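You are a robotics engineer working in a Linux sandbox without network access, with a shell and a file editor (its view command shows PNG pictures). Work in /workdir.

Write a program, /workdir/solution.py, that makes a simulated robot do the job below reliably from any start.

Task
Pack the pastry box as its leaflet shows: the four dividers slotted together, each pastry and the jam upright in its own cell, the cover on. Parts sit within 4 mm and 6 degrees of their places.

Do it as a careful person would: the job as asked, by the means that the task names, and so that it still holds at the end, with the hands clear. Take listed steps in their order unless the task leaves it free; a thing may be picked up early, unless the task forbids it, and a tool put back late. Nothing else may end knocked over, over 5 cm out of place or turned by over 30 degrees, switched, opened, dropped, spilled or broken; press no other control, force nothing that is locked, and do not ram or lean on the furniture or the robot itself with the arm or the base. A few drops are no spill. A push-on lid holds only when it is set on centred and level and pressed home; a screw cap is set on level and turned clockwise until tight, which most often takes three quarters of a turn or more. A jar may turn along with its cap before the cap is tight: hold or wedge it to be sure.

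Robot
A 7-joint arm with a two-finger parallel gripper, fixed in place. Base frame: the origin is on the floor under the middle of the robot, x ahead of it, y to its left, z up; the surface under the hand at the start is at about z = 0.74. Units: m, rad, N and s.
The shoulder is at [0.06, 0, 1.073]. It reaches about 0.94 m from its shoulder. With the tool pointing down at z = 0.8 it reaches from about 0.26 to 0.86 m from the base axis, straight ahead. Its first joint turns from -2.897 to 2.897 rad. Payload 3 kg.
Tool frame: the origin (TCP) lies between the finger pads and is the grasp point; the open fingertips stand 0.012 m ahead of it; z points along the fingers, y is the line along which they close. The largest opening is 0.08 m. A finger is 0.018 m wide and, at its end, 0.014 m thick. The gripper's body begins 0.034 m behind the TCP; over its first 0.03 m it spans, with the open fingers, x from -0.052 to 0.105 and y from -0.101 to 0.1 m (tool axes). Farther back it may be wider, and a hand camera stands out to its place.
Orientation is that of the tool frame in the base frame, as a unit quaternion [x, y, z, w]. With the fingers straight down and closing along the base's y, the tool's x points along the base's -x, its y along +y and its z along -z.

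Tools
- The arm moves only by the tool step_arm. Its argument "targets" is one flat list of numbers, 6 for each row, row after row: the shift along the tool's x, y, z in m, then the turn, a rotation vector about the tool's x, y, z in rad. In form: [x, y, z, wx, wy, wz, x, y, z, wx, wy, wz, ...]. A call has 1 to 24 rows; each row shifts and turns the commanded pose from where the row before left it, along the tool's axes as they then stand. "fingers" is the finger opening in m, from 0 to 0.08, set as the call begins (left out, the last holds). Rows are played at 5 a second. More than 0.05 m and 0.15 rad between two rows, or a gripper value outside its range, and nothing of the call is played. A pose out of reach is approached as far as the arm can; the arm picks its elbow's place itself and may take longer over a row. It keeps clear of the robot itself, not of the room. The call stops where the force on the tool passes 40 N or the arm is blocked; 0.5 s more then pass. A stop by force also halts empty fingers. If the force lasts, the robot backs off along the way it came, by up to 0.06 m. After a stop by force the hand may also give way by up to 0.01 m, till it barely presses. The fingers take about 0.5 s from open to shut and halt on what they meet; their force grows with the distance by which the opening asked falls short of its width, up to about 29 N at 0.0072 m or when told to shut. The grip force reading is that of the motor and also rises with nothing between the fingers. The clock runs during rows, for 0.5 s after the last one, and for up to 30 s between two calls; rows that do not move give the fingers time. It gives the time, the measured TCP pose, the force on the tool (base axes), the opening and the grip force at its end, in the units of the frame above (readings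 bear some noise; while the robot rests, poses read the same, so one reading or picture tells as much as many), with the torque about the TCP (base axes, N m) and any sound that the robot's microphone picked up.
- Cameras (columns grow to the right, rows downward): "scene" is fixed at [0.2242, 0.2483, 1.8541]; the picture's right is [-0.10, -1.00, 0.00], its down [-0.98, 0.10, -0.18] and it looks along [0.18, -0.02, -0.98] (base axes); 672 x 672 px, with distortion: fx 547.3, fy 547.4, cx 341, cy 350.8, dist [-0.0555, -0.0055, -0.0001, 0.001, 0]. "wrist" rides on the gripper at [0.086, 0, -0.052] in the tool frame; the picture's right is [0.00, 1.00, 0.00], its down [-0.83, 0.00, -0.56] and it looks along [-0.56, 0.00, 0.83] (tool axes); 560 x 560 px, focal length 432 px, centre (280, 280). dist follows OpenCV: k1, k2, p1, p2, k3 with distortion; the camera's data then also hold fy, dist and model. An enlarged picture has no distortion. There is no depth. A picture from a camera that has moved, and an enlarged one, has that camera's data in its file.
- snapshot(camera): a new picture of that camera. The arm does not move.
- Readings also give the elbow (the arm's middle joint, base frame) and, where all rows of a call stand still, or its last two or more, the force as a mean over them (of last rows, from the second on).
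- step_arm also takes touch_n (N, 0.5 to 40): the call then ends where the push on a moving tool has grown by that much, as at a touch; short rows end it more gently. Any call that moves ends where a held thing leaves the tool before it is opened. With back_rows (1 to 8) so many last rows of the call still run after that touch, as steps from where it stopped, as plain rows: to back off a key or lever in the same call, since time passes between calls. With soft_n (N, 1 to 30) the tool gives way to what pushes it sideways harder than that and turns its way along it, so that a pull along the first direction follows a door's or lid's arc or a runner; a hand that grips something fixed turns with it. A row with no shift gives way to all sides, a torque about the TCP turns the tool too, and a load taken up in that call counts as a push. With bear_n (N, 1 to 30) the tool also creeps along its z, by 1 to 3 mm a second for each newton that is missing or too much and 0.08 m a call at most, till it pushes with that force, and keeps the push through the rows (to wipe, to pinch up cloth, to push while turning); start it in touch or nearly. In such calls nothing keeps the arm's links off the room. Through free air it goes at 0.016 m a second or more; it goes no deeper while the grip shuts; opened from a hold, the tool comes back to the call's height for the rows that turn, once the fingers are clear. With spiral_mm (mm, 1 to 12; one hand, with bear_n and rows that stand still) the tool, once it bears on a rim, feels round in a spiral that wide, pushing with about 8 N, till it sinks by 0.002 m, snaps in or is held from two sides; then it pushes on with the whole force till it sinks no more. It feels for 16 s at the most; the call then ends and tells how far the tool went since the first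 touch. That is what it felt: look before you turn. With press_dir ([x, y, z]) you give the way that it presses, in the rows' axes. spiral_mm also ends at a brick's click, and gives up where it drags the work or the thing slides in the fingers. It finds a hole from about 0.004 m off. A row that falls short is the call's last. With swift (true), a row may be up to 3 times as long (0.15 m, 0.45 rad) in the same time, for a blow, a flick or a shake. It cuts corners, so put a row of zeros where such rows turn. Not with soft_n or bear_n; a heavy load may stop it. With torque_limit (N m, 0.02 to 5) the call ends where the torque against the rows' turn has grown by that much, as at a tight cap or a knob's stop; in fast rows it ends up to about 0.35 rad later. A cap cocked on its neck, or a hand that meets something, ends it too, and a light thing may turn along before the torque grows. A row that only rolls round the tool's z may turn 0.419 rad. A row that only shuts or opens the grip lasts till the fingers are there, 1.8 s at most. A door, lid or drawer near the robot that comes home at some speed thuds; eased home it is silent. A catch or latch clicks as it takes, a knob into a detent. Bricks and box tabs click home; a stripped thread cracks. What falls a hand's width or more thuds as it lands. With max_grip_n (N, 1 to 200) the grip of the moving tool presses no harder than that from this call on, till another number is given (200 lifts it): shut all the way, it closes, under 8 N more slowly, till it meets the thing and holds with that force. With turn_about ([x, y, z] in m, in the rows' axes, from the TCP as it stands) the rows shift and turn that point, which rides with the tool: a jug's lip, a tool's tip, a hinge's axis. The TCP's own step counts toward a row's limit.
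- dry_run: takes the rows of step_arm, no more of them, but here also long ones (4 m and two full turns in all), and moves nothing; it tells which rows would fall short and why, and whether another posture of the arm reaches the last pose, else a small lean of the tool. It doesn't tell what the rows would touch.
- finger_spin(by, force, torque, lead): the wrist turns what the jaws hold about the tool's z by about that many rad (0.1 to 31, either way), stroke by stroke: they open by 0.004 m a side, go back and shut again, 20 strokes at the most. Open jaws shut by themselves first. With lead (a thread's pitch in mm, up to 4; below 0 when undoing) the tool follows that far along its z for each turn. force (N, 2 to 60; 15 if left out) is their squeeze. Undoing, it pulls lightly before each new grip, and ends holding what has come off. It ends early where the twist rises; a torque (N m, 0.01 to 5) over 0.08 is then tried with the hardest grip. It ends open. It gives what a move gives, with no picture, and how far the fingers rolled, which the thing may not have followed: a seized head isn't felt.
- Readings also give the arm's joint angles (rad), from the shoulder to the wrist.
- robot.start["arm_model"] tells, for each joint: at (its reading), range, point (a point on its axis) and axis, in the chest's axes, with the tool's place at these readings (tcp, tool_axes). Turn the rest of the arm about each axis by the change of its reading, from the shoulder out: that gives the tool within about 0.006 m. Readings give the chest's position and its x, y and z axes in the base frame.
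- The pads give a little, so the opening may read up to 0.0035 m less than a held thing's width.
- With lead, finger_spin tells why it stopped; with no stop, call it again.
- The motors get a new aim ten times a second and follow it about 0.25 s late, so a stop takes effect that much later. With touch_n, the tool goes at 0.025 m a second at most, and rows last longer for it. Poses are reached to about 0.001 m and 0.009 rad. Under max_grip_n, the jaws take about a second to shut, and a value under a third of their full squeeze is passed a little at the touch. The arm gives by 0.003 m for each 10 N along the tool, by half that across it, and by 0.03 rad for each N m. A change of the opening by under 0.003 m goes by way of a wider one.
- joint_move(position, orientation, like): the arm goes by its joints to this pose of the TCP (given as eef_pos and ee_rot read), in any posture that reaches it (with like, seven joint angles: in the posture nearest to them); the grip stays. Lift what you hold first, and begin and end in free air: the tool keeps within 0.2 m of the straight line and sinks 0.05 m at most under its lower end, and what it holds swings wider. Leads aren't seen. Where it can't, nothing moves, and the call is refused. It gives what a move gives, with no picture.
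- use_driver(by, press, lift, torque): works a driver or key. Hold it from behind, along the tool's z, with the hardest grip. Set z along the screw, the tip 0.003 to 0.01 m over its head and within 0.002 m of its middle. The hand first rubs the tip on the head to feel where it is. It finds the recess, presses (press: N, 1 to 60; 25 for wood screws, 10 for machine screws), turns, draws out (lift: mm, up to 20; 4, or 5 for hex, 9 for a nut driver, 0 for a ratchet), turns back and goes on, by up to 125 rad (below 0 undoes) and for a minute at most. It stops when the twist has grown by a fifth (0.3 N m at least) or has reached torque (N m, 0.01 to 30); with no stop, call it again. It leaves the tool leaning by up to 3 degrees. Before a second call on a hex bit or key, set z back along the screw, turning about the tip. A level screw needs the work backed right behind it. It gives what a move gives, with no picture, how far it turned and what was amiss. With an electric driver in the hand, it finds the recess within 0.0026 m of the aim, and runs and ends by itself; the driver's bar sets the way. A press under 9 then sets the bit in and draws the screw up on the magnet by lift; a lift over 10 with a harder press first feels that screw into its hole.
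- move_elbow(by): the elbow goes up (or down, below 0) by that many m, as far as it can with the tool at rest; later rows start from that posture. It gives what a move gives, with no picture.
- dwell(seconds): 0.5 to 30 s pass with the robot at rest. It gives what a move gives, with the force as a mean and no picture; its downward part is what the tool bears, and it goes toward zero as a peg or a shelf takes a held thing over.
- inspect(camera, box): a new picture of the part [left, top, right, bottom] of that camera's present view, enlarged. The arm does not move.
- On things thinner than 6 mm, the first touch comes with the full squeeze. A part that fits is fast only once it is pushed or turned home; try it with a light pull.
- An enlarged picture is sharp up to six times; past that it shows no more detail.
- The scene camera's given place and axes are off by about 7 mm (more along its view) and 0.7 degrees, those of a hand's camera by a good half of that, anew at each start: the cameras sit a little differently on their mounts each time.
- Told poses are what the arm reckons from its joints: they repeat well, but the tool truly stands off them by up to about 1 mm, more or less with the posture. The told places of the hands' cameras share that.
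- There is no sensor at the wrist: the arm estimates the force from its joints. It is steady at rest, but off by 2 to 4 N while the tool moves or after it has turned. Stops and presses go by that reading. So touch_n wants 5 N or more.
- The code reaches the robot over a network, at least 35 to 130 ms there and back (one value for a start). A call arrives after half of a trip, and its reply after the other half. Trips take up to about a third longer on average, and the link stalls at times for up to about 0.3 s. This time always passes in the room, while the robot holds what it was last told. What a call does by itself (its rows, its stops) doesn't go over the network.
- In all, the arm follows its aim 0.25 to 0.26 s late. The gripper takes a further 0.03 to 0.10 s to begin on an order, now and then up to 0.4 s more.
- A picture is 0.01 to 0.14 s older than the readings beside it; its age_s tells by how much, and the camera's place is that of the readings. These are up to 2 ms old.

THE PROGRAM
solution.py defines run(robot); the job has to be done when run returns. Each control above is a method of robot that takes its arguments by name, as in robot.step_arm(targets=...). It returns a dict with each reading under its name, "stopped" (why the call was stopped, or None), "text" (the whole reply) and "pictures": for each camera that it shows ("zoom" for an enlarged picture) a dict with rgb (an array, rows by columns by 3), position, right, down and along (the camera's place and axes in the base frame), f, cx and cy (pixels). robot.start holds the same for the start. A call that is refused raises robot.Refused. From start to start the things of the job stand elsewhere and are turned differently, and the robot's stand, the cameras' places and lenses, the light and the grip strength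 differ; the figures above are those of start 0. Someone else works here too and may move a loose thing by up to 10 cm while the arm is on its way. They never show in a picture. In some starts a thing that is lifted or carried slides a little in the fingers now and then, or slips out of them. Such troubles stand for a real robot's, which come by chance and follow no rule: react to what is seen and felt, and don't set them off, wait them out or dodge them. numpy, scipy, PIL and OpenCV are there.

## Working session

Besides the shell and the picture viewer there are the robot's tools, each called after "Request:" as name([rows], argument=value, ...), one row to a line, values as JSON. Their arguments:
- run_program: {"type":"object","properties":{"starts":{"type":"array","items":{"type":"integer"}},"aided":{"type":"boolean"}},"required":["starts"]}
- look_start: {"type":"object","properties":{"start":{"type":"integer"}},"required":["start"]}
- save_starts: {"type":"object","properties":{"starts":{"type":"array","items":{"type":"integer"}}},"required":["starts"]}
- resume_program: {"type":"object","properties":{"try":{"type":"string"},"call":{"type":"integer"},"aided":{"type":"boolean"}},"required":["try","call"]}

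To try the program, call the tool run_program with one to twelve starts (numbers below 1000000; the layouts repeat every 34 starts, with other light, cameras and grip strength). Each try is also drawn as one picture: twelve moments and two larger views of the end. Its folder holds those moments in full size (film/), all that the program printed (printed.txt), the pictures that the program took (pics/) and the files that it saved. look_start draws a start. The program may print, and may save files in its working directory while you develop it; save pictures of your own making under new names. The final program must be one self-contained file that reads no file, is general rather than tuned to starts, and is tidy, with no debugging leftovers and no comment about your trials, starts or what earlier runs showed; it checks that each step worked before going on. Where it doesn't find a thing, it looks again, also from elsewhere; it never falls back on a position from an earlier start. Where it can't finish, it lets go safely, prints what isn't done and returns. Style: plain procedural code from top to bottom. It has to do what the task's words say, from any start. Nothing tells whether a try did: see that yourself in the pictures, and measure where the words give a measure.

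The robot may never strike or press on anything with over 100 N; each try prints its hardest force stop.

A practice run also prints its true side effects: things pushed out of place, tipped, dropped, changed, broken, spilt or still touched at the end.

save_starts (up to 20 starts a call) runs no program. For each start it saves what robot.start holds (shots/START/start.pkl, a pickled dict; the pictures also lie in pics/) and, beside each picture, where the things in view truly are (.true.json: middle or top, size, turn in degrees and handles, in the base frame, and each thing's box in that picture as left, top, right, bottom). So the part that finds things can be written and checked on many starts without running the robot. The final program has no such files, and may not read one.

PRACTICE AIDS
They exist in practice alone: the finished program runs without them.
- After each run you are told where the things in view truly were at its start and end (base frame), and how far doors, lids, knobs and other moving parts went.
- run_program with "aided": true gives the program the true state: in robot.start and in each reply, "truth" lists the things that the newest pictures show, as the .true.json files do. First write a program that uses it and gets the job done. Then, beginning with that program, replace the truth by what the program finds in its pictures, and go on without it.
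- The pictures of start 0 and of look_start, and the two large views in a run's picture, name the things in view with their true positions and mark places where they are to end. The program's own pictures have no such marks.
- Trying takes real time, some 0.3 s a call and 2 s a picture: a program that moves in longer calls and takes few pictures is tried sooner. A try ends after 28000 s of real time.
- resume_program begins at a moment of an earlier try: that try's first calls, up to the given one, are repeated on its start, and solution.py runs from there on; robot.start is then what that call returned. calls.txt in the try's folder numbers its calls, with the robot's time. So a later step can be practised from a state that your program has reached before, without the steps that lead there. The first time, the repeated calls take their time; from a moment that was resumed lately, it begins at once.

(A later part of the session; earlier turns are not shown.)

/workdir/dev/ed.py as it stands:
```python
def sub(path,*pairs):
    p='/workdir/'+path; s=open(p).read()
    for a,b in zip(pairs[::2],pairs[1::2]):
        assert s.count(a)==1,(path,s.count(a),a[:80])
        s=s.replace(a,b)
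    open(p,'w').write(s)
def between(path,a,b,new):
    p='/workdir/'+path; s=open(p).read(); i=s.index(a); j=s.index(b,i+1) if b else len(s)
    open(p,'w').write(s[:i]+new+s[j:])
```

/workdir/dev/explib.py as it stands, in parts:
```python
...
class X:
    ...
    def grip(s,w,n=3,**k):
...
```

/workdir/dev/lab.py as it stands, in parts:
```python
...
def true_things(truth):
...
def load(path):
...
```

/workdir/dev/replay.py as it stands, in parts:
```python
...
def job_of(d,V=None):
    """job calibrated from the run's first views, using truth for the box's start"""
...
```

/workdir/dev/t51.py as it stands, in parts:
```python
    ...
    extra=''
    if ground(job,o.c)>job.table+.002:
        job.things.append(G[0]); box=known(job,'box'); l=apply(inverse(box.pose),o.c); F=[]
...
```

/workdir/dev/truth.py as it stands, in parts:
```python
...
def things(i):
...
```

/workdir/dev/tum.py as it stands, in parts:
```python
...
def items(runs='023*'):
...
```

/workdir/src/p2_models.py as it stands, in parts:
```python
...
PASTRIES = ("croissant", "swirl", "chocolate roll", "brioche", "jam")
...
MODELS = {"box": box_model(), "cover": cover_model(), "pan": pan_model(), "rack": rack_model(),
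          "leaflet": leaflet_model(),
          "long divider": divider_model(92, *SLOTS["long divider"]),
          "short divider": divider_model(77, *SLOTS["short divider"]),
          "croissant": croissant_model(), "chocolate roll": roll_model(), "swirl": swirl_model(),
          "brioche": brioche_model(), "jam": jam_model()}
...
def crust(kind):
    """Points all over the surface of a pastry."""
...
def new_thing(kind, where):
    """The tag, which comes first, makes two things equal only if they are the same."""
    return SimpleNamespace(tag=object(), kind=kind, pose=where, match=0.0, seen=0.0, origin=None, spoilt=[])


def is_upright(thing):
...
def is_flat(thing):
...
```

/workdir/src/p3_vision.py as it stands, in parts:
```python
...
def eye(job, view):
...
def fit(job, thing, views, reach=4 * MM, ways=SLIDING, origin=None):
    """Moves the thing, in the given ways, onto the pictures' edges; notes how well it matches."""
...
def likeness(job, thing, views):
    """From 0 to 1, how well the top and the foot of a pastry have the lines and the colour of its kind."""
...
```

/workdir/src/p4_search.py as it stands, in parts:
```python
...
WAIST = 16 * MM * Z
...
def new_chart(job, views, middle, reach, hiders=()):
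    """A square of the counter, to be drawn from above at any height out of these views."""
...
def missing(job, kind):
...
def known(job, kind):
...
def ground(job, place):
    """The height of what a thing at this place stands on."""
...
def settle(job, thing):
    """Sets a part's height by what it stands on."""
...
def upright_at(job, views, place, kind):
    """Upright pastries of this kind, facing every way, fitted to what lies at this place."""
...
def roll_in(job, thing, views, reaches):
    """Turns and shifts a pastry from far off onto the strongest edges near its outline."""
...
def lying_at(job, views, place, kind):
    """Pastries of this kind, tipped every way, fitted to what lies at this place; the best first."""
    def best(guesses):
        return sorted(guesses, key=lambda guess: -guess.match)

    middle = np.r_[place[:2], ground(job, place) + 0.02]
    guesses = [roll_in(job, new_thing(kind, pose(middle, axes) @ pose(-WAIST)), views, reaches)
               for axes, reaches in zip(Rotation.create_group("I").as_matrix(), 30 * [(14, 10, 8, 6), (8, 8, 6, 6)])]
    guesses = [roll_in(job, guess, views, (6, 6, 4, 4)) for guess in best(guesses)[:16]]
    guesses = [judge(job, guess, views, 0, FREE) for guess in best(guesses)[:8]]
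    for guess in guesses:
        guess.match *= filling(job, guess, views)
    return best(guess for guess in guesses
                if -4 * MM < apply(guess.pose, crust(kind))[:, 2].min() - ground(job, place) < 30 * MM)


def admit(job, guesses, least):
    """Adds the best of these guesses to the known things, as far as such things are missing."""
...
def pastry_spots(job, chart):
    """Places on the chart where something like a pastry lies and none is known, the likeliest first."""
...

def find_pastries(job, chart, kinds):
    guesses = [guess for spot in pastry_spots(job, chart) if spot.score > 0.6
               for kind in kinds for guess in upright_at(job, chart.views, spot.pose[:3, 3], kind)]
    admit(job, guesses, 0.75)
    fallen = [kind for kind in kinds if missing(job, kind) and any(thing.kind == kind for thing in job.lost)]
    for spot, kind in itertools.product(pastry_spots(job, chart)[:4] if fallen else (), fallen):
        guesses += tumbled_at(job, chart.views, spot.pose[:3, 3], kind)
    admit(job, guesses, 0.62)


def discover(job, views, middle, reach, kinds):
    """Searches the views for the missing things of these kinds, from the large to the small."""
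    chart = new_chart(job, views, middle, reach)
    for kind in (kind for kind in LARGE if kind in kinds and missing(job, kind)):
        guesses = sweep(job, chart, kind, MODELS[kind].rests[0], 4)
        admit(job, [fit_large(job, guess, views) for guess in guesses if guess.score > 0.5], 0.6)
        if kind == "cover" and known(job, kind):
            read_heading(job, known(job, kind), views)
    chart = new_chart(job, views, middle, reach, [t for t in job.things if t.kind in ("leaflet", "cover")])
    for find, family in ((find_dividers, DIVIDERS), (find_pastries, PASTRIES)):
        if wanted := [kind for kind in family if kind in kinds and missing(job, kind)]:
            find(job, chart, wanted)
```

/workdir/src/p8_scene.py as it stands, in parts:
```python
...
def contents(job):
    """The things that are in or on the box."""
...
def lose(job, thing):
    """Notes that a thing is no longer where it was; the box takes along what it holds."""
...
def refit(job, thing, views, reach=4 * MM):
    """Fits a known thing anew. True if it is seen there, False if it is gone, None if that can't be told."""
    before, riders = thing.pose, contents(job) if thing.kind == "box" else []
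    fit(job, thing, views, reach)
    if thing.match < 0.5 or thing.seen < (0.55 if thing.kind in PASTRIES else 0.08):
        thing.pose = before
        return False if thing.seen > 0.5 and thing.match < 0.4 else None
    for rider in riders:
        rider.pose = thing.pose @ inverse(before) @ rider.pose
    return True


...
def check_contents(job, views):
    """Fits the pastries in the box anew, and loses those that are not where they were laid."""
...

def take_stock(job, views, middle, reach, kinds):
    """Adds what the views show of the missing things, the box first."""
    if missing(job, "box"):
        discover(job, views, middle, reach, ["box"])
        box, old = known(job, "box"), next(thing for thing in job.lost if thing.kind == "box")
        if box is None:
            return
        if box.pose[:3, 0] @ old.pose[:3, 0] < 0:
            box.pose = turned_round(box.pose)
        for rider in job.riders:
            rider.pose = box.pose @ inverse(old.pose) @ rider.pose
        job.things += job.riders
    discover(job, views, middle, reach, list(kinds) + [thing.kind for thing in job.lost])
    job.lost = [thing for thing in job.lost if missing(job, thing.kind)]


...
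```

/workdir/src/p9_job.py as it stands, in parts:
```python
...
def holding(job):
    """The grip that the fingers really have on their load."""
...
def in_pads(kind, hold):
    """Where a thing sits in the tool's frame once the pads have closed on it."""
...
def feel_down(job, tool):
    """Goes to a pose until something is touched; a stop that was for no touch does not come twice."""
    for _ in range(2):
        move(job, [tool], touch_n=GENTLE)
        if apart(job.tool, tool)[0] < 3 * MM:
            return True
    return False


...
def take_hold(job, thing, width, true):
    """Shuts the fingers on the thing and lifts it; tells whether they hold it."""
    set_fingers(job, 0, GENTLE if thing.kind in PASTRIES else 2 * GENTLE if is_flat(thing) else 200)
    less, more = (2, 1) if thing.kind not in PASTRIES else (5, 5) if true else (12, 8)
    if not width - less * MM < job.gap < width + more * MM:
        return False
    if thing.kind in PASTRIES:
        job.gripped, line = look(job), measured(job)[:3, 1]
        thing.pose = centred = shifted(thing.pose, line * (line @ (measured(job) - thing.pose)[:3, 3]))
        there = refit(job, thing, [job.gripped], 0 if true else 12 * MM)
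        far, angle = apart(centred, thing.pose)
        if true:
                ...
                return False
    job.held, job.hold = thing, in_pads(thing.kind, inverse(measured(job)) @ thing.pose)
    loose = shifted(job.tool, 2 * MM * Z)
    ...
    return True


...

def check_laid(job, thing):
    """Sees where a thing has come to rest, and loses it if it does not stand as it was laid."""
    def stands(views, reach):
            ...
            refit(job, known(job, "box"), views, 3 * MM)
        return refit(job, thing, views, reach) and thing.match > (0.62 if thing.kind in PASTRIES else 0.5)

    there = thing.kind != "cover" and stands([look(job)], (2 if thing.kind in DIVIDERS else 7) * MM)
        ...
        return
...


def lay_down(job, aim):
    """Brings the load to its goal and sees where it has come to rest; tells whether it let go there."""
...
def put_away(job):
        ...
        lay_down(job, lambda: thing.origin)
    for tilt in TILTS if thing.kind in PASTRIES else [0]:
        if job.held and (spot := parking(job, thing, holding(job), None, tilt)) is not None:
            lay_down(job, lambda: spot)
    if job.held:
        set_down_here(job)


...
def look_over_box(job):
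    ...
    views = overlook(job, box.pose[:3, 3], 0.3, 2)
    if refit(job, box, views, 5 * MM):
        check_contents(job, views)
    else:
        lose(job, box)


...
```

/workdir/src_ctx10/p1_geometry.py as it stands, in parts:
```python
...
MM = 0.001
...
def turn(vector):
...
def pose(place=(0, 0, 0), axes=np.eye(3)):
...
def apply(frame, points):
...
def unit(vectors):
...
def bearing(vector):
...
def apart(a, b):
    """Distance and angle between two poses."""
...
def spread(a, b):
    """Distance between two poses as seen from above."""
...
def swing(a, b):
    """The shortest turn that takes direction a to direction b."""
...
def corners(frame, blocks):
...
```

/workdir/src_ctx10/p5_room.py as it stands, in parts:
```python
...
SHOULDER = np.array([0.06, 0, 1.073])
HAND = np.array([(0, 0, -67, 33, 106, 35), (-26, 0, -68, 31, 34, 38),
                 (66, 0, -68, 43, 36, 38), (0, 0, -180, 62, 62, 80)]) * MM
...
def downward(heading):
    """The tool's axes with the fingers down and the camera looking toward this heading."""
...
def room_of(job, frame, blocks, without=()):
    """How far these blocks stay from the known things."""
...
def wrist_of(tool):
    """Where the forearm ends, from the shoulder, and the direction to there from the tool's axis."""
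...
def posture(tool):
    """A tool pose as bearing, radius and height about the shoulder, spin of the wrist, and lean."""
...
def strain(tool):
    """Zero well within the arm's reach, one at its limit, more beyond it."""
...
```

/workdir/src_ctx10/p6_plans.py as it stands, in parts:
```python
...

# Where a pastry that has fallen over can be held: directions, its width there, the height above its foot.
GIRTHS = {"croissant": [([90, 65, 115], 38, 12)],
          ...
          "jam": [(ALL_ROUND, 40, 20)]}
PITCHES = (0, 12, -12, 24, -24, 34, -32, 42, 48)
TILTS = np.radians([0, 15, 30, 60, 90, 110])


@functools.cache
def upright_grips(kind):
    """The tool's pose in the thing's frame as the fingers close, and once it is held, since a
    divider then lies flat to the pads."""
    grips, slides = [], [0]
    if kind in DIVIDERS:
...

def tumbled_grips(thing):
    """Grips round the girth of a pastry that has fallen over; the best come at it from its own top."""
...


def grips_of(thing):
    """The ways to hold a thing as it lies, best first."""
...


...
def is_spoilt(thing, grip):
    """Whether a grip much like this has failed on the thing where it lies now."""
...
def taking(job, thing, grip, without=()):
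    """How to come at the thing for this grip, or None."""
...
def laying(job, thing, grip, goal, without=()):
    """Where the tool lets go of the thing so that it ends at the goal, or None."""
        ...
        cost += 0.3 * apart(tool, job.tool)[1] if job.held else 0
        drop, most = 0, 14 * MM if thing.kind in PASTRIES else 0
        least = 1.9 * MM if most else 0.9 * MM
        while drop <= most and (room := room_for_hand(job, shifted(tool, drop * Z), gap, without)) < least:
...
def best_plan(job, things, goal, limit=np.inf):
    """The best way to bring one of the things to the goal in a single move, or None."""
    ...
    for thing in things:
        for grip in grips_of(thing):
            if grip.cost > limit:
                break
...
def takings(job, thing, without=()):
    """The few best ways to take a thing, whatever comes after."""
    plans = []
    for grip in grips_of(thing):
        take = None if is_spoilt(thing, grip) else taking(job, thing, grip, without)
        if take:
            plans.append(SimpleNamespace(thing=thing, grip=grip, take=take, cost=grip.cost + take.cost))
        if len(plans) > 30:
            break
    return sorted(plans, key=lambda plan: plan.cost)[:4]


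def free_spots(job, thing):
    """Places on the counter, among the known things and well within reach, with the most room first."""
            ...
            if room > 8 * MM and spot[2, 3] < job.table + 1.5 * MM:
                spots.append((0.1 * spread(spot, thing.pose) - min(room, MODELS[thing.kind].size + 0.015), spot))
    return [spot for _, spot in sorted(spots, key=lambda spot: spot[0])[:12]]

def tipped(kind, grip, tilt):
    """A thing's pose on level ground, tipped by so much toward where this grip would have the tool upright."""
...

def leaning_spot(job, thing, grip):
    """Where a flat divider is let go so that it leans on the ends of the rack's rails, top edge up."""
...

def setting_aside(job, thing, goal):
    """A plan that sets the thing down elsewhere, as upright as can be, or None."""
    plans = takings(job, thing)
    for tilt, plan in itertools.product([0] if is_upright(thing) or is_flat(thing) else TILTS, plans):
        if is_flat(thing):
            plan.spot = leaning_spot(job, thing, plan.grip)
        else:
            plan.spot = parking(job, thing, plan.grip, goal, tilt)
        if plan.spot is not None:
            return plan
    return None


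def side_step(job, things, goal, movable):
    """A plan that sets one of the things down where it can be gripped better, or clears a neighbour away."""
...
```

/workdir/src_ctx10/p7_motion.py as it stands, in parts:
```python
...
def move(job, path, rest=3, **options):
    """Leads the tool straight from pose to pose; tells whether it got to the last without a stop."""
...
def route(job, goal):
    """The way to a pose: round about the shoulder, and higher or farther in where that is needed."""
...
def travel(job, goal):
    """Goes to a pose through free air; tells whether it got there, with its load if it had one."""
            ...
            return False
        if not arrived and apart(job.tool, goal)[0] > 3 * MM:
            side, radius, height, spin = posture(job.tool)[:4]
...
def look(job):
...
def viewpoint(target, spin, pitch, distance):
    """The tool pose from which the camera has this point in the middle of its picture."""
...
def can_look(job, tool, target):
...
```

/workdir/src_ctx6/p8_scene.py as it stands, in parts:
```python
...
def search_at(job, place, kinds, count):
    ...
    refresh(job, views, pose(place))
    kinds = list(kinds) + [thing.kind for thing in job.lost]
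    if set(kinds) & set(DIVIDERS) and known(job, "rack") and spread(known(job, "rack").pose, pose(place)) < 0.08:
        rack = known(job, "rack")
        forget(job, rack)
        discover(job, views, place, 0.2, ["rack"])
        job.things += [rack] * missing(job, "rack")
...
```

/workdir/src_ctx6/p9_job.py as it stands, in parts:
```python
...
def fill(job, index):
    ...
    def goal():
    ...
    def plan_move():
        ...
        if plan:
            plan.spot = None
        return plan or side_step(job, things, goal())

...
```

```bash
cd /workdir && cat /tmp/bash_jobs.1000/e58db777469a/stdout; cat > dev/t52.py <<'E'
exec(open('/workdir/dev/lab.py').read())
def bend(tool):
    ahead, (wrist, inward) = tool[:3, 2], wrist_of(tool)
    span = np.linalg.norm(wrist)
    elbow = np.arccos(np.clip((0.393 ** 2 + span ** 2 - 0.327 ** 2) / (2 * 0.393 * span), -1, 1))
    forearm = turn(elbow * unit(np.cross(Z, wrist))) @ unit(wrist)
    return np.arctan2(-forearm @ inward, forearm @ ahead)
rows=[]
for d in glob.glob('runs/02[23]*'):
    for i,(n,k,r) in enumerate(pickle.load(open(d+'/calls.pkl','rb'))):
        if 'joint angles' in r and n=='step_arm':
            t=pose(r['eef_pos'],Rotation.from_quat(r['ee_rot']).as_matrix()); q=r['joint angles']; st=posture(t)
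            rows.append([bend(t),q[5],abs(q[2]),abs(q[4]),st[1],np.linalg.norm(st[4:]),strain(t),'out of reach' in r['text']])
R=np.array(rows)
for lo,hi in ((-1,.1),(.1,.2),(.2,.3),(.3,.4),(.4,.5),(.5,.6),(.6,.8),(.8,1.2),(1.2,3)):
    S=R[(R[:,0]>lo)&(R[:,0]<=hi)]
    if len(S): print(lo,hi,len(S),'q6',np.percentile(S[:,1],(5,50,95)).round(2),'q3',np.percentile(S[:,2],(50,90,100)).round(2),'q5',np.percentile(S[:,3],(50,90,100)).round(2),'r',np.percentile(S[:,4],(5,95)).round(2),'out',S[:,7].sum())
E
python dev/t52.py
```

```text
21.3  brioc   0 | m0.73 f1.00 t  4 e1 x1 | m0.55 f0.99 t 29 e6 false 0.28 0.23 0.25 0.19 0.41 
27.0  brioc   0 | m0.79 f0.99 t  1 e1 x6 |  false 0.24 0.24 0.21 0.17 0.40 
27.5  brioc   0 | m0.78 f1.00 t  1 e1 x5 |   
0.2   brioc  75 | m0.68 f0.94 t 70 e1 x4 | m0.49 f0.87 t 41 e6  
16.0  brioc 123 | m0.61 f0.94 t122 e0 x4 | m0.54 f0.95 t 36 e9 false 0.21 0.21 0.19 0.17 0.34 
27.2  brioc 123 | m0.49 f0.81 t 46 e15 x4 |   BAD
0.3   brioc 125 | m0.59 f0.95 t122 e2 x3 | m0.53 f0.83 t 50 e14 false 0.20 0.20 0.03 0.14 0.13 
18.2  choco  74 | m0.78 f1.00 t 72 e0 x8 |   
21.4  choco  74 | m0.78 f1.00 t 72 e2 x8 |   
0.0   choco  83 | m0.79 f1.00 t 84 e1 x8 |  false 0.18 0.21 0.20 0.19 0.39 
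18.0  choco  95 | m0.74 f1.00 t 93 e1 x5 | m0.57 f1.00 t 93 e2 false 0.25 0.21 0.00 0.23 0.40 
21.10 choco  95 | m0.77 f1.00 t 93 e2 x8 |   
16.4  choco 170 | m0.83 f1.00 t173 e1 x8 |  false 0.26 0.25 0.22 0.19 0.38 
16.8  crois  88 | m0.62 f0.86 t 85 e1 x3 | m0.55 f0.91 t 13 e3  
27.1  crois  88 | m0.60 f0.89 t 84 e1 x3 | m0.47 f0.84 t 16 e4  
0.4   crois  98 | m0.63 f0.85 t101 e1 x3 | m0.57 f0.88 t134 e3  
16.2  crois  98 | m0.63 f0.87 t 99 e1 x3 |   
18.6  crois  98 | m0.55 f0.91 t 98 e1 x2 |  false 0.18 0.21 0.00 0.17 0.32 
21.1  crois  98 | m0.62 f0.84 t102 e1 x2 | m0.56 f0.85 t133 e3  
21.8  crois 112 | m0.71 f0.93 t115 e2 x3 | m0.59 f0.89 t125 e2  
0.10  crois 113 | m0.61 f0.81 t115 e1 x4 | m0.50 f0.83 t133 e3  
21.6  crois 129 | m0.60 f0.87 t129 e1 x7 |   
0.6   crois 130 | m0.62 f0.91 t129 e1 x2 | m0.57 f0.91 t103 e1 false 0.24 0.24 0.13 0.18 0.42 
18.7  crois 130 | m0.65 f0.89 t125 e0 x5 | m0.52 f0.88 t 78 e2  
22.2  crois 135 | m0.70 f0.95 t148 e1 x7 | m0.55 f0.91 t150 e4 false 0.22 0.21 0.21 0.21 0.39 BAD
0.1   jam  91 | m0.76 f1.00 t 89 e0 x6 |   
16.1  jam  91 | m0.77 f1.00 t 90 e1 x8 |   
16.7  jam  91 | m0.71 f1.00 t 89 e1 x5 | m0.20 f1.00 t 89 e1  
18.8  jam  91 | m0.79 f1.00 t 90 e0 x5 | m0.12 f1.00 t 91 e1  
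21.2  jam  91 | m0.81 f1.00 t 89 e1 x2 | m0.22 f1.00 t 90 e2  
21.9  jam  91 | m0.71 f1.00 t 90 e1 x2 | m0.51 f1.00 t 89 e1  
22.4 jam 91 none BAD
27.4  jam  91 | m0.37 f1.00 t 92 e10 x2 |   
27.7  jam  91 | m0.61 f1.00 t 90 e1 x2 |   
0.8   jam 180 | m0.85 f1.00 t180 e1 x8 |   
18.1  jam 180 | m0.79 f1.00 t180 e1 x4 | m0.57 f1.00 t153 e8  
0.7   swirl  90 | m0.81 f0.98 t 90 e1 x6 | m0.57 f0.97 t147 e2  
16.3  swirl  90 | m0.74 f0.99 t 91 e1 x8 |  false 0.23 0.21 0.00 0.21 0.40 
18.9  swirl  90 | m0.79 f0.97 t 91 e1 x6 | m0.57 f0.97 t140 e2  
21.7  swirl  90 | m0.79 f0.99 t 90 e2 x6 | m0.52 f0.99 t157 e1  
18.3  swirl 122 | m0.79 f1.00 t119 e0 x8 |  false 0.18 0.22 0.00 0.16 0.24 
-1 0.1 4 q6 [0.32 0.42 0.52] q3 [0.26 0.41 0.41] q5 [1.57 1.6  1.6 ] r [0.37 0.38] out 0.0
0.1 0.2 13 q6 [-0.04  0.44  1.18] q3 [0.2  0.26 0.55] q5 [1.48 1.65 1.66] r [0.38 0.84] out 0.0
0.2 0.3 57 q6 [0.02 0.08 1.12] q3 [0.15 0.38 1.21] q5 [0.58 1.64 1.92] r [0.35 0.86] out 0.0
0.3 0.4 136 q6 [0.12 0.19 1.3 ] q3 [0.18 0.51 1.03] q5 [0.36 1.69 1.96] r [0.38 0.76] out 0.0
0.4 0.5 215 q6 [0.22 0.28 1.07] q3 [0.23 0.52 1.2 ] q5 [0.36 1.56 1.95] r [0.36 0.68] out 0.0
0.5 0.6 492 q6 [0.31 0.37 0.87] q3 [0.22 0.52 1.33] q5 [0.26 0.8  1.93] r [0.37 0.62] out 10.0
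0.6 0.8 1641 q6 [0.4  0.51 0.64] q3 [0.23 0.5  1.7 ] q5 [0.2  0.48 1.85] r [0.39 0.64] out 34.0
0.8 1.2 2076 q6 [0.61 0.79 1.06] q3 [0.22 0.44 1.21] q5 [0.23 0.57 1.71] r [0.43 0.77] out 0.0
1.2 3 766 q6 [1.01 1.16 1.46] q3 [0.22 0.43 0.78] q5 [0.25 0.48 1.32] r [0.37 0.79] out 0.0
```

```bash
cd /workdir && python - <<'E'
import sys; sys.path.insert(0,'dev')
from ed import *
between('src/p4_search.py',"    middle = np.r_[place[:2], ground(job, place) + 0.02]","    guesses = [roll_in(job, guess, views, (6, 6, 4, 4))",'''    middle, guesses = np.r_[place[:2], ground(job, place) + 0.02], []
    for reaches in ((14, 10, 8, 6), (8, 8, 6, 6)):
        guesses += [roll_in(job, new_thing(kind, pose(middle, axes) @ pose(-WAIST)), views, reaches)
                    for axes in Rotation.create_group("I").as_matrix()]
        middle = apply(best(guesses)[0].pose, WAIST)
''')
s=open('dev/t51.py').read().replace("if ground(job,o.c)>job.table+.002:","if 0:"); open('dev/t51.py','w').write(s)
E
(python dev/t51.py '023_start[01]*' > /tmp/a.txt &  python dev/t51.py '023_start2*' > /tmp/b.txt; wait); cat /tmp/a.txt /tmp/b.txt | sort -b -k2,2 -k3,3n | grep -v "x[5678] | *$"
```

```text
21.3  brioc   0 | m0.73 f1.00 t  4 e1 x4 |   
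27.1  crois  88 | m0.60 f0.89 t 84 e1 x4 | m0.47 f0.84 t 16 e4  
0.4   crois  98 | m0.64 f0.85 t101 e1 x4 | m0.57 f0.88 t134 e3  
16.2  crois  98 | m0.63 f0.87 t 99 e1 x3 |   
18.6  crois  98 | m0.56 f0.98 t 83 e3 x1 | m0.55 f0.91 t 98 e1  BAD
21.1  crois  98 | m0.62 f0.84 t102 e1 x4 | m0.56 f0.85 t133 e3  
21.8  crois 112 | m0.71 f0.93 t115 e2 x5 | m0.58 f0.88 t125 e2  
0.10  crois 113 | m0.61 f0.81 t115 e1 x5 | m0.50 f0.83 t133 e3  
0.6   crois 130 | m0.61 f0.91 t126 e1 x3 | m0.57 f0.91 t102 e1  
18.7  crois 130 | m0.65 f0.89 t123 e0 x7 | m0.50 f0.86 t 66 e4  
22.2  crois 135 | m0.69 f0.94 t144 e1 x6 | m0.55 f0.91 t150 e4  
21.2  jam  91 | m0.81 f1.00 t 89 e1 x4 | m0.22 f1.00 t 90 e2  
21.9  jam  91 | m0.71 f1.00 t 90 e1 x4 | m0.51 f1.00 t 89 e1  
22.4 jam 91 none BAD
27.4  jam  91 | m0.68 f1.00 t 93 e1 x2 |   
18.1  jam 180 | m0.78 f1.00 t180 e1 x4 |   
```

```bash
cd /workdir && python - <<'E'
import sys; sys.path.insert(0,'dev')
from ed import *
# ---- search
between('src/p4_search.py',"def find_pastries(","def discover(",'''def find_pastries(job, chart, kinds):
    """Finds upright pastries; those that were lost may have fallen over and need a closer look."""
    kinds = [kind for kind in kinds if all(thing.kind != kind for thing in job.lost)]
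    admit(job, [guess for spot in pastry_spots(job, chart) if spot.score > 0.6
                for kind in kinds for guess in upright_at(job, chart.views, spot.pose[:3, 3], kind)], 0.7)


''')
sub('src/p4_search.py','''    chart = new_chart(job, views, middle, reach, [t for t in job.things if t.kind in ("leaflet", "cover")])
    for find, family''','''    chart = new_chart(job, views, middle, reach, [t for t in job.things if t.kind in ("leaflet", "cover")])
    for find, family''','''            find(job, chart, wanted)''','''            find(job, chart, wanted)
    return chart''')
# ---- motion
sub('src/p7_motion.py','''    for _ in range(2):
        arrived = move(job, route(job, goal))''','''    for wander in (0.9, np.inf):
        arrived = move(job, route(job, goal))''','''        if not arrived and apart(job.tool, goal)[0] > 3 * MM:''','''        if (not arrived and apart(job.tool, goal)[0] > 3 * MM) or abs(job.reading["joint angles"][2]) > wander:''')
s=open('src/p7_motion.py').read()+'''

def look_closely(job, place):
    """Slanting views of a place from close by, all the way round."""
    target, views = np.r_[place[:2], job.table + 0.02], []
    for spin in sorted((-1.5, 0, 1.5, 3), reverse=bool(posture(job.tool)[3] > 0.8)):
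        tools = [viewpoint(target, spin + turned, pitch, distance)
                 for pitch, distance in ((-0.15, 0.18), (0, 0.2), (0.15, 0.22), (0.35, 0.24)) for turned in (0, 0.4, -0.4)]
        tool = next((tool for tool in tools if can_look(job, tool, target)), None)
        if tool is not None and travel(job, tool):
            views.append(look(job))
    return views
'''
open('src/p7_motion.py','w').write(s)
# ---- scene
sub('src/p8_scene.py','''def take_stock(''','''def study(job, chart):
    """Sees from close by how the missing pastries lie, where the chart shows something like one."""
    def promise(spot):
        return spot.score - 0.6 * min([0.25] + [spread(spot.pose, thing.pose) for thing in job.lost])

    spots = [spot for spot in sorted(pastry_spots(job, chart), key=promise, reverse=True) if spot.score > 0.7]
    for _ in range(3):
        if not (kinds := [kind for kind in PASTRIES if missing(job, kind)]) or not spots:
            return
        near = [spot.pose[:3, 3] for spot in spots if spread(spot.pose, spots[0].pose) < 25 * MM]
        spots = [spot for spot in spots if spread(spot.pose, spots[0].pose) >= 25 * MM]
        views = look_closely(job, np.mean(near, axis=0))
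        guesses = [guess for place in near[:2] for kind in kinds for guess in lying_at(job, views, place, kind)]
        for guess in guesses:
            if guess.pose[2, 2] > 0.99 and guess.pose[2, 3] < ground(job, guess.pose[:3, 3]) + 3 * MM:
                guess.pose = pose(guess.pose[:3, 3], swing(guess.pose[:3, 2], Z) @ guess.pose[:3, :3])
                guess.pose = fit(job, settle(job, new_thing(guess.kind, guess.pose)), views, 2 * MM).pose
        admit(job, guesses, 0.5)


def take_stock(''','''    discover(job, views, middle, reach, list(kinds) + [thing.kind for thing in job.lost])
''','''    kinds = list(kinds) + [thing.kind for thing in job.lost]
    chart = discover(job, views, middle, reach, kinds)
    if any(missing(job, kind) for kind in PASTRIES if kind in kinds) and not job.held:
        study(job, chart)
''')
# ---- plans
between('src/p6_plans.py',"# Where a pastry that has fallen over can be held","@functools.cache",'''PITCHES = (0, 12, -12, 24, -24, 34, -32, 42, 48)

# How the tool may lean to let go of a pastry that had fallen over, and how far that then has to drop.
LEANS = np.array([downward(0) @ turn(np.radians(roll) * X) @ turn(np.radians(pitch) * Y)
                  for pitch in range(-40, 71, 10) for roll in (0, 12, -12, 24, -24)])
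DROPS = np.array([max(0, -corners(pose(18 * MM * Z, lean), HAND)[:, 2].min()) for lean in LEANS])


''')
between('src/p6_plans.py',"def tumbled_grips(","def grips_of(",'''def lean_costs(held):
    """What it costs to let go with each of the leans; tilted by over 45 degrees, a pastry won't fall upright."""
    tilts = np.degrees(np.arccos(np.clip(LEANS[:, 2] @ held[2, :3], -1, 1)))
    return np.interp(tilts, (0, 25, 45, 60, 105, 130, 180), (0, 0.4, 1.5, 3, 3.4, 5, 6)) + DROPS / (25 * MM)


def pinch(points, aside, depth):
    """Where the pads touch these points, given in the tool's axes, or None if they would slip off."""
    reached = (np.abs(points[:, 0] - aside) < 8 * MM) & (points[:, 2] < depth) & (points[:, 2] > depth - 18 * MM)
    passed = (np.abs(points[:, 0] - aside) < 11 * MM) & (points[:, 2] < depth + 3 * MM)
    if reached.sum() < 20 or np.ptp(points[passed, 1]) > np.ptp(points[reached, 1]) + 2 * MM:
        return None
    points = points[reached]
    return [np.average(points, 0, np.exp((side * points[:, 1] - max(side * points[:, 1])) / (0.3 * MM)))
            for side in (-1, 1)]


def tumbled_grips(thing):
    """Grips across a pastry that has fallen over; the best let the hand turn it upright."""
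    grips = []
    for heading, roll, pitch in itertools.product(range(0, 360, 15), (0, 14, -14), PITCHES):
        axes = thing.pose[:3, :3].T @ downward(np.radians(heading)) @ turn(np.radians(roll) * X) @ turn(np.radians(pitch) * Y)
        points, cost = (crust(thing.kind) - WAIST) @ axes, lean_costs(axes).min() + abs(pitch) / 100 + abs(roll) / 25
        for aside, depth in itertools.product((0, 6, -6, 13, -13), (9, 4, 0, -4, -8)):
            if touches := pinch(points, aside * MM, depth * MM):
                line, middle = touches[1] - touches[0], np.mean(touches, axis=0)
                askew = np.arccos(unit(line)[1])
                if askew < 0.35 and 15 * MM < line[1] < 60 * MM:
                    tool = pose(WAIST, axes) @ pose((aside * MM, middle[1], (depth - 12) * MM))
                    grips.append(SimpleNamespace(
                        pose=tool, held=tool, width=line[1], true=False,
                        cost=cost + 3 * askew + np.hypot(*middle[::2]) / (20 * MM) + (9 - depth) ** 2 / 150 + abs(aside) / 25))
    return grips


''')
sub('src/p6_plans.py',"        drop, most = 0, 14 * MM if thing.kind in PASTRIES else 0\n","        drop, most = 0, (14 if ground(job, end[:3, 3]) > job.table + 2 * MM else 34) * MM * (thing.kind in PASTRIES)\n",
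'''        for grip in grips_of(thing):
            if grip.cost > limit:''','''        for grip in grips_of(thing) if is_upright(thing) else ():
            if grip.cost > limit:''',
'''    """The few best ways to take a thing, whatever comes after."""''','''    """The few best ways to take a thing, each unlike the others, whatever comes after."""''',
'''        take = None if is_spoilt(thing, grip) else taking(job, thing, grip, without)
        if take:
            plans.append(SimpleNamespace(thing=thing, grip=grip, take=take, cost=grip.cost + take.cost))
        if len(plans) > 30:
            break
    return sorted(plans, key=lambda plan: plan.cost)[:4]
''','''        if len(plans) > 40:
            break
        if take := not is_spoilt(thing, grip) and taking(job, thing, grip, without):
            plans.append(SimpleNamespace(thing=thing, grip=grip, take=take, cost=grip.cost + take.cost))
    plans.sort(key=lambda plan: plan.cost)
    return [plan for i, plan in enumerate(plans)
            if all(apart(plan.grip.pose, other.grip.pose)[1] > 0.1 for other in plans[:i])][:4]
''',
"spots.append((0.1 * spread(spot, thing.pose) - min(room, MODELS[thing.kind].size + 0.015), spot))",
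"spots.append((0.1 * spread(spot, thing.pose) + 0.3 * max(0, 0.47 - radius)\n                              - min(room, MODELS[thing.kind].size + 0.015), spot))")
between('src/p6_plans.py',"def tipped(","def leaning_spot(",'''def releases(thing, grip):
    """How a thing may stand on level ground as this grip lets go of it: upright, or as nearly as can be."""
    found = [(0, 0, MODELS[thing.kind].rests[0])] if thing.kind not in PASTRIES or is_upright(thing) else []
    for cost, drop, lean in zip(lean_costs(grip.held), DROPS, LEANS) if thing.kind in PASTRIES else ():
        axes = lean @ grip.held[:3, :3].T
        found.append((cost + 0.01, drop, pose(np.r_[-(axes @ WAIST)[:2], -(crust(thing.kind) @ axes[2]).min()], axes)))
    return [SimpleNamespace(cost=cost, drop=drop, rest=rest) for cost, drop, rest in sorted(found, key=lambda it: it[0])]


def parking(job, thing, grip, release, spots, goal=None):
    """A free place where the thing can be laid from this grip, and from where it can go to the goal."""
    start, spoilt, found = thing.pose, thing.spoilt, None
    for spot, angle in itertools.product(spots, np.arange(0, 6.28, np.pi / 6)):
        end = spot @ pose(axes=turn((bearing(start[:3, 0]) + angle) * Z)) @ release.rest
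        thing.pose, thing.spoilt = end, []
        lay = (strain(end @ grip.held) < 0.6 and room_of(job, end, MODELS[thing.kind].blocks, [thing]) > 8 * MM
               and laying(job, thing, grip, end))
        if (lay and lay.cost < 2 + release.drop / (10 * MM)
                and (goal is None or release.cost or best_plan(job, [thing], goal, limit=2.5))):
            found = end
            break
    thing.pose, thing.spoilt = start, spoilt
    return found


''')
between('src/p6_plans.py',"def setting_aside(","def side_step(",'''def setting_aside(job, thing, goal):
    """A plan that sets the thing down elsewhere, as upright as can be, or None."""
    spots = free_spots(job, thing)
    options = [(plan, release) for plan in takings(job, thing)
               for release in releases(thing, plan.grip)[:1 if is_upright(thing) else 20]]
    for plan, release in sorted(options, key=lambda it: it[0].cost + it[1].cost - releases(thing, it[0].grip)[0].cost):
        plan.spot = leaning_spot(job, thing, plan.grip) if is_flat(thing) else parking(job, thing, plan.grip, release, spots, goal)
        if plan.spot is not None:
            return plan
    return None


''')
# ---- job
sub('src/p9_job.py','''    for tilt in TILTS if thing.kind in PASTRIES else [0]:
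        if job.held and (spot := parking(job, thing, holding(job), None, tilt)) is not None:
            lay_down(job, lambda: spot)
''','''    for release in releases(thing, holding(job))[:20] if job.held else ():
        if job.held and (spot := parking(job, thing, holding(job), release, free_spots(job, thing))) is not None:
            lay_down(job, lambda: spot)
''')
E
grep -n "tumbled" src/p9_job.py
```

```text
345:    thing, spot, tumbled = plan.thing, plan.spot, not is_upright(plan.thing)
348:        spot, tumbled = None, False
353:        if tumbled and thing in job.things:
```

```bash
cd /workdir && python - <<'E'
import sys; sys.path.insert(0,'dev')
from ed import *
between('src/p6_plans.py',"    spots = free_spots(job, thing)\n    options","        plan.spot = leaning_spot",'''    spots, options = free_spots(job, thing), []
    for plan in takings(job, thing):
        ways = releases(thing, plan.grip)[:1 if is_upright(thing) else 20]
        options += [(plan.cost + release.cost - ways[0].cost, plan, release) for release in ways]
    for _, plan, release in sorted(options, key=lambda option: option[0]):
''')
sub('src/p9_job.py','''            check_laid(job, thing)
            return True''','''            (check_laid if lay.end[2, 2] > 0.9999 else lose)(job, thing)
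            return True''',
'''    thing, spot, tumbled = plan.thing, plan.spot, not is_upright(plan.thing)
''','''    thing, spot = plan.thing, plan.spot
''',"        spot, tumbled = None, False\n","        spot = None\n",'''        if tumbled and thing in job.things:
            lose(job, thing)
''','')
sub('src/p8_scene.py','''    fit(job, thing, views, reach)
    if thing.match < 0.5''','''    fit(job, thing, views, 0 if thing.kind in PASTRIES and not is_upright(thing) else reach)
    if thing.match < 0.5''')
E
for w in check_contents stands; do for k in crois swirl choco brioc jam; do echo $w $k $(grep -h "refit $w" runs/02[012]*/debug.txt | grep " $k@" | grep -v "tilt[0-9][0-9]" | sed 's/.* m\(0\...\) s.*/\1/' | sort -n | awk '{a[NR]=$1} END {print NR, a[1],a[2],a[3],a[4],a[int(NR/10)],a[int(NR/2)]}'); done; done; grep -h "found" runs/02[012]*/debug.txt | grep "crois\|swirl\|choco\|brioc\|jam" | grep -v TUMBLED | sed 's/.* \(.....\?\|jam\)@.* m\(0\...\) s.*/\2 \1/' | sort -n | head -20 | tr '\n' ' '
```

```text
check_contents crois 102 0.00 0.00 0.00 0.00 0.00 0.80
check_contents swirl 108 0.00 0.00 0.00 0.00 0.00 0.71
check_contents choco 99 0.00 0.00 0.00 0.00 0.00 0.84
check_contents brioc 124 0.00 0.00 0.00 0.00 0.00 0.83
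check_contents jam 57 0.00 0.00 0.00 0.00 0.00 0.80
stands crois 26 0.62 0.66 0.74 0.74 0.66 0.78
stands swirl 19 0.69 0.72 0.72 0.73 0.69 0.75
stands choco 18 0.73 0.75 0.75 0.75 0.73 0.77
stands brioc 20 0.65 0.70 0.71 0.72 0.70 0.77
stands jam 13 0.00 0.22 0.29 0.48 0.00 0.78
0.69 brioc 0.70 crois 0.73 brioc 0.73 choco 0.73 crois 0.74 brioc 0.75 crois 0.76 crois 0.77 crois 0.78 crois 0.78 crois 0.79 crois 0.79 swirl 0.80 brioc 0.80 brioc 0.80 choco 0.80 swirl 0.80 swirl 0.80 swirl 0.81 choco 
```

```bash
cd /workdir && cat > dev/t53.py <<'E'
exec(open('/workdir/dev/lab.py').read())
import re,collections
S=collections.defaultdict(list)
for d in sorted(glob.glob('/workdir/runs/02[12]*')):
    if not os.path.exists(d+'/calls.pkl'): continue
    L=[l for l in open(d+'/debug.txt') if '= look_over_box' in l]
    if not L: continue
    job,V,T=job_of(d); n=int(L[-1].split()[0]); vs=[V[k] for k in sorted(V) if k<=n][-2:]
    if not vs[-1].truth: continue
    job.things=[t for t in true_things(vs[-1].truth) if t.kind!='leaflet']
    for t in contents(job):
        if t.kind in PASTRIES:
            fit(job,t,vs,6*MM); S[t.kind].append((round(t.match,2),round(likeness(job,t,vs),2),round(t.seen,2)))
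for k in S:
    a=np.array(S[k]); print(k,len(a),'match',np.sort(a[:,0])[[0,1,2,3,len(a)//2]],'like',np.sort(a[:,1])[:4],'seen',np.sort(a[:,2])[:3])
E
python dev/t53.py
```

```text
chocolate roll 40 match [0.75 0.76 0.76 0.77 0.86] like [0.88 1.   1.   1.  ] seen [0.99 0.99 0.99]
swirl 40 match [0.66 0.67 0.67 0.67 0.73] like [1. 1. 1. 1.] seen [0.97 0.99 1.  ]
croissant 40 match [0.7  0.73 0.76 0.77 0.8 ] like [1. 1. 1. 1.] seen [0.93 0.93 0.94]
brioche 40 match [0.84 0.84 0.84 0.85 0.87] like [1. 1. 1. 1.] seen [0.99 0.99 0.99]
jam 20 match [0.77 0.77 0.77 0.78 0.83] like [1. 1. 1. 1.] seen [0.94 0.94 0.95]
```

```bash
cd /workdir && python - <<'E'
import sys; sys.path.insert(0,'dev')
from ed import *
sub('src/p2_models.py',"match=0.0, seen=0.0, origin=None, spoilt=[])","match=0.0, seen=0.0, studied=False,\n                           origin=None, spoilt=[])")
sub('src/p8_scene.py','''        for guess in guesses:
            if guess.pose[2, 2] > 0.99''','''        for guess in guesses:
            guess.studied = True
            if guess.pose[2, 2] > 0.99''')
sub('src/p9_job.py','''    if refit(job, box, views, 5 * MM):
        check_contents(job, views)
    else:
        lose(job, box)
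''','''    if not refit(job, box, views, 5 * MM):
        lose(job, box)
    check_contents(job, views)
    for thing in contents(job):
        if thing.kind in PASTRIES and not thing.studied and thing.match * likeness(job, thing, views) < 0.65:
            lose(job, thing)
''','''        return refit(job, thing, views, reach) and thing.match > (0.62 if thing.kind in PASTRIES else 0.5)
''','''        return refit(job, thing, views, reach) and (thing.kind not in PASTRIES or thing.match * likeness(job, thing, views) > 0.65)
''','''    job.held, job.hold = thing, in_pads(''','''    thing.studied = False
    job.held, job.hold = thing, in_pads(''')
E
cat > dev/t54.py <<'E'
exec(open('/workdir/dev/tum.py').read())
R={**pickle.load(open('/tmp/RTrue.pkl','rb')),**pickle.load(open('/tmp/RFalse.pkl','rb'))}
for o in items(sys.argv[1]):
    if o.name not in R or o.tilt<10: continue
    if len(sys.argv)>2 and o.kind[:4] not in sys.argv[2:] and o.name not in sys.argv[2:]: continue
    job=o.job; t=new_thing(o.kind,R[o.name][0]); job.things.append(t); job.side=bearing(known(job,'box').pose[:3,3]-SHOULDER); job.tool=np.eye(4); t0=time.time()
    n=len(grips_of(t)); t1=time.time()
    p=setting_aside(job,t,None)
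    if p is None: print('%-5s %s %3d'%(o.name,o.kind[:5],o.tilt),'NONE',n,len(takings(job,t))); continue
    st=posture(t.pose@p.grip.pose); lay=laying(job,t,p.grip,p.spot); s2=posture(lay.tool)
    print('%-5s %s %3d %s'%(o.name,o.kind[:5],o.tilt,'box' if ground(job,o.c)>job.table+.002 else '   '),'n%4d cost %.1f w%.0f lean%2.0f spin%4.1f gap%.0f -> tilt %3.0f lean%2.0f spin%4.1f r%.2f drop%2.0f  %.0f+%.0fs'%(n,p.cost,p.grip.width/MM,np.degrees(np.linalg.norm(st[4:])),st[3],p.take.gap/MM,np.degrees(np.arccos(p.spot[2,2])),np.degrees(np.linalg.norm(s2[4:])),s2[3],s2[1],lay.drop/MM,t1-t0,time.time()-t1),flush=True)
E
(python dev/t54.py '023_start[01]*' > /tmp/a.txt &  python dev/t54.py '023_start2*' > /tmp/b.txt; wait); cat /tmp/a.txt /tmp/b.txt | sort -b -k2,2 -k3,3n
```

```text
16.6  brioc  74     n10378 cost 0.7 w40 lean12 spin-1.0 gap56 -> tilt  19 lean40 spin-2.0 r0.44 drop 0  1+2s
18.4  brioc  74     n10348 cost 0.7 w39 lean12 spin-0.8 gap55 -> tilt  20 lean40 spin-1.9 r0.68 drop19  1+2s
22.5  brioc  74     n10438 cost 1.0 w39 lean12 spin-0.8 gap55 -> tilt  19 lean40 spin 1.8 r0.74 drop 0  1+2s
0.2   brioc  75     n10393 cost 1.6 w39 lean12 spin-0.1 gap50 -> tilt  24 lean41 spin 2.0 r0.53 drop 0  1+2s
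16.0  brioc 123 box n10010 cost 5.7 w37 lean12 spin-1.4 gap53 -> tilt  41 lean70 spin 1.8 r0.46 drop30  1+14s
27.2  brioc 123     n10195 cost 3.4 w40 lean12 spin-0.8 gap56 -> tilt  45 lean70 spin-1.8 r0.65 drop34  1+3s
0.3   brioc 125 box n9829 cost 4.8 w38 lean18 spin-1.7 gap54 -> tilt  40 lean70 spin 0.1 r0.48 drop31  1+9s
18.2  choco  74     n9730 cost 1.0 w47 lean12 spin-1.3 gap63 -> tilt  20 lean40 spin 0.3 r0.47 drop13  1+2s
21.4  choco  74     n9746 cost 1.0 w50 lean12 spin-0.5 gap66 -> tilt  19 lean41 spin 0.8 r0.59 drop 8  1+2s
0.0   choco  83 box n11572 cost 2.5 w37 lean12 spin-1.3 gap53 -> tilt  22 lean50 spin-1.8 r0.44 drop 0  1+3s
18.0  choco  95 box n11517 cost 2.7 w37 lean12 spin-1.1 gap53 -> tilt  21 lean60 spin 2.1 r0.64 drop32  1+4s
21.10 choco  95     n11490 cost 1.3 w37 lean24 spin 0.6 gap53 -> tilt  22 lean50 spin-1.9 r0.65 drop15  1+2s
16.4  choco 170 box n11715 cost 6.0 w50 lean14 spin-0.1 gap66 -> tilt 104 lean70 spin-1.7 r0.47 drop28  1+11s
16.8  crois  88     n6214 cost 1.9 w51 lean 0 spin 1.4 gap67 -> tilt  27 lean60 spin 1.3 r0.65 drop27  1+3s
27.1  crois  88     n6095 cost 1.4 w47 lean12 spin 3.2 gap63 -> tilt  26 lean50 spin-1.7 r0.61 drop24  1+2s
0.4   crois  98     n8360 cost 2.1 w37 lean24 spin-1.3 gap53 -> tilt  30 lean50 spin-2.0 r0.53 drop24  1+2s
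16.2  crois  98     n8378 cost 2.4 w39 lean 0 spin-0.3 gap55 -> tilt  30 lean70 spin-1.4 r0.63 drop34  1+3s
18.6  crois  98 box n6711 cost 2.2 w38 lean42 spin-0.4 gap54 -> tilt  24 lean23 spin-1.4 r0.68 drop10  1+4s
21.1  crois  98     n8495 cost 2.2 w40 lean42 spin 1.7 gap56 -> tilt  41 lean23 spin 3.4 r0.44 drop 9  1+2s
21.8  crois 112     n8552 cost 2.5 w38 lean12 spin 3.2 gap54 -> tilt  33 lean70 spin 1.8 r0.44 drop31  1+3s
0.10  crois 113     n8634 cost 3.1 w38 lean 0 spin-0.2 gap54 -> tilt  46 lean70 spin-1.6 r0.44 drop24  1+2s
21.6  crois 129     n8273 cost 4.2 w38 lean 0 spin 0.4 gap49 -> tilt  90 lean40 spin-1.6 r0.65 drop18  1+4s
0.6   crois 130 box n8198 cost 5.7 w45 lean14 spin 3.2 gap61 -> tilt 105 lean40 spin-0.7 r0.54 drop18  1+11s
18.7  crois 130     n8311 cost 3.9 w42 lean 0 spin 2.8 gap58 -> tilt  98 lean32 spin 0.6 r0.68 drop 4  1+3s
22.2  crois 135 box n9614 cost 6.6 w54 lean 0 spin-0.4 gap70 -> tilt 105 lean40 spin-1.7 r0.74 drop 6  1+14s
0.1   jam  91     n10564 cost 1.2 w40 lean12 spin-1.2 gap56 -> tilt  27 lean50 spin-1.8 r0.65 drop21  1+2s
16.1  jam  91     n10545 cost 1.4 w40 lean12 spin-1.3 gap56 -> tilt  28 lean50 spin 0.3 r0.57 drop 7  1+2s
16.7  jam  91     n10720 cost 2.3 w48 lean 0 spin 2.8 gap64 -> tilt  35 lean61 spin 0.2 r0.45 drop30  1+4s
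18.8  jam  91     n10701 cost 1.9 w41 lean12 spin 1.9 gap57 -> tilt  28 lean50 spin 1.8 r0.71 drop 7  1+3s
21.2  jam  91     n10686 cost 1.9 w41 lean12 spin-0.9 gap57 -> tilt  28 lean50 spin-1.8 r0.62 drop 1  1+2s
21.9  jam  91     n10692 cost 3.0 w55 lean12 spin 0.3 gap71 -> tilt  45 lean38 spin-0.1 r0.68 drop33  1+5s
27.4  jam  91     n10331 cost 2.3 w40 lean12 spin-1.2 gap56 -> tilt  21 lean60 spin 1.6 r0.65 drop31  1+3s
27.7  jam  91     n10580 cost 2.2 w56 lean12 spin 0.9 gap72 -> tilt  47 lean41 spin-1.3 r0.53 drop 8  1+3s
0.8   jam 180     n12723 cost 4.0 w40 lean24 spin 2.3 gap56 -> tilt 106 lean50 spin-1.2 r0.59 drop 3  2+2s
18.1  jam 180     n12846 cost 5.0 w39 lean24 spin 2.6 gap55 -> tilt 106 lean50 spin-1.9 r0.65 drop11  2+4s
16.5  swirl  89     n9110 cost 1.9 w43 lean12 spin-1.0 gap59 -> tilt  28 lean50 spin 0.9 r0.62 drop24  1+3s
21.5  swirl  89     n8891 cost 1.6 w43 lean24 spin-1.4 gap59 -> tilt  26 lean40 spin 0.5 r0.47 drop15  1+2s
22.7  swirl  89     n9239 cost 2.0 w47 lean 0 spin 3.0 gap63 -> tilt  25 lean70 spin-1.9 r0.74 drop28  1+2s
0.5   swirl  90     n9097 cost 1.6 w42 lean12 spin-1.2 gap58 -> tilt  28 lean50 spin 0.3 r0.44 drop25  1+2s
0.7   swirl  90     n8962 cost 1.6 w42 lean12 spin-1.0 gap58 -> tilt  29 lean50 spin 0.9 r0.53 drop 7  1+2s
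16.3  swirl  90 box n9090 cost 3.2 w45 lean34 spin 1.0 gap61 -> tilt  36 lean31 spin 0.1 r0.55 drop13  1+7s
18.5  swirl  90     n9290 cost 1.1 w41 lean12 spin-1.1 gap57 -> tilt  28 lean50 spin-1.5 r0.53 drop 8  1+2s
18.9  swirl  90     n9052 cost 2.1 w46 lean12 spin 1.0 gap62 -> tilt  44 lean41 spin-1.1 r0.47 drop 0  1+2s
21.7  swirl  90     n9023 cost 1.7 w43 lean24 spin-1.0 gap59 -> tilt  26 lean41 spin-1.6 r0.53 drop15  1+2s
22.1  swirl  90     n9371 cost 1.3 w41 lean12 spin-1.2 gap57 -> tilt  28 lean50 spin-1.2 r0.65 drop 9  1+2s
27.3  swirl  90     n9167 cost 1.3 w42 lean12 spin-1.2 gap58 -> tilt  26 lean50 spin-2.1 r0.53 drop22  1+3s
27.6  swirl  90     n9154 cost 1.5 w42 lean12 spin 0.4 gap58 -> tilt  27 lean50 spin 2.4 r0.71 drop12  1+3s
18.3  swirl 122 box n10040 cost 3.9 w41 lean24 spin-0.9 gap57 -> tilt  26 lean70 spin-1.4 r0.53 drop31  1+5s
22.6  swirl 138     n11043 cost 3.2 w42 lean24 spin 2.2 gap58 -> tilt  41 lean70 spin-2.2 r0.56 drop21  1+3s
0.12  swirl 175     n14390 cost 4.6 w42 lean24 spin 1.8 gap58 -> tilt 105 lean50 spin-1.3 r0.53 drop 2  2+3s
21.11 swirl 175     n14401 cost 4.6 w42 lean24 spin 1.7 gap58 -> tilt 103 lean50 spin-1.7 r0.38 drop 3  2+3s
21.12 swirl 175     n14491 cost 4.7 w41 lean12 spin-0.0 gap57 -> tilt 103 lean60 spin 0.9 r0.56 drop25  2+4s
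22.0  swirl 175     n14422 cost 4.7 w41 lean 0 spin-1.6 gap57 -> tilt 105 lean70 spin-1.8 r0.56 drop21  2+3s
```

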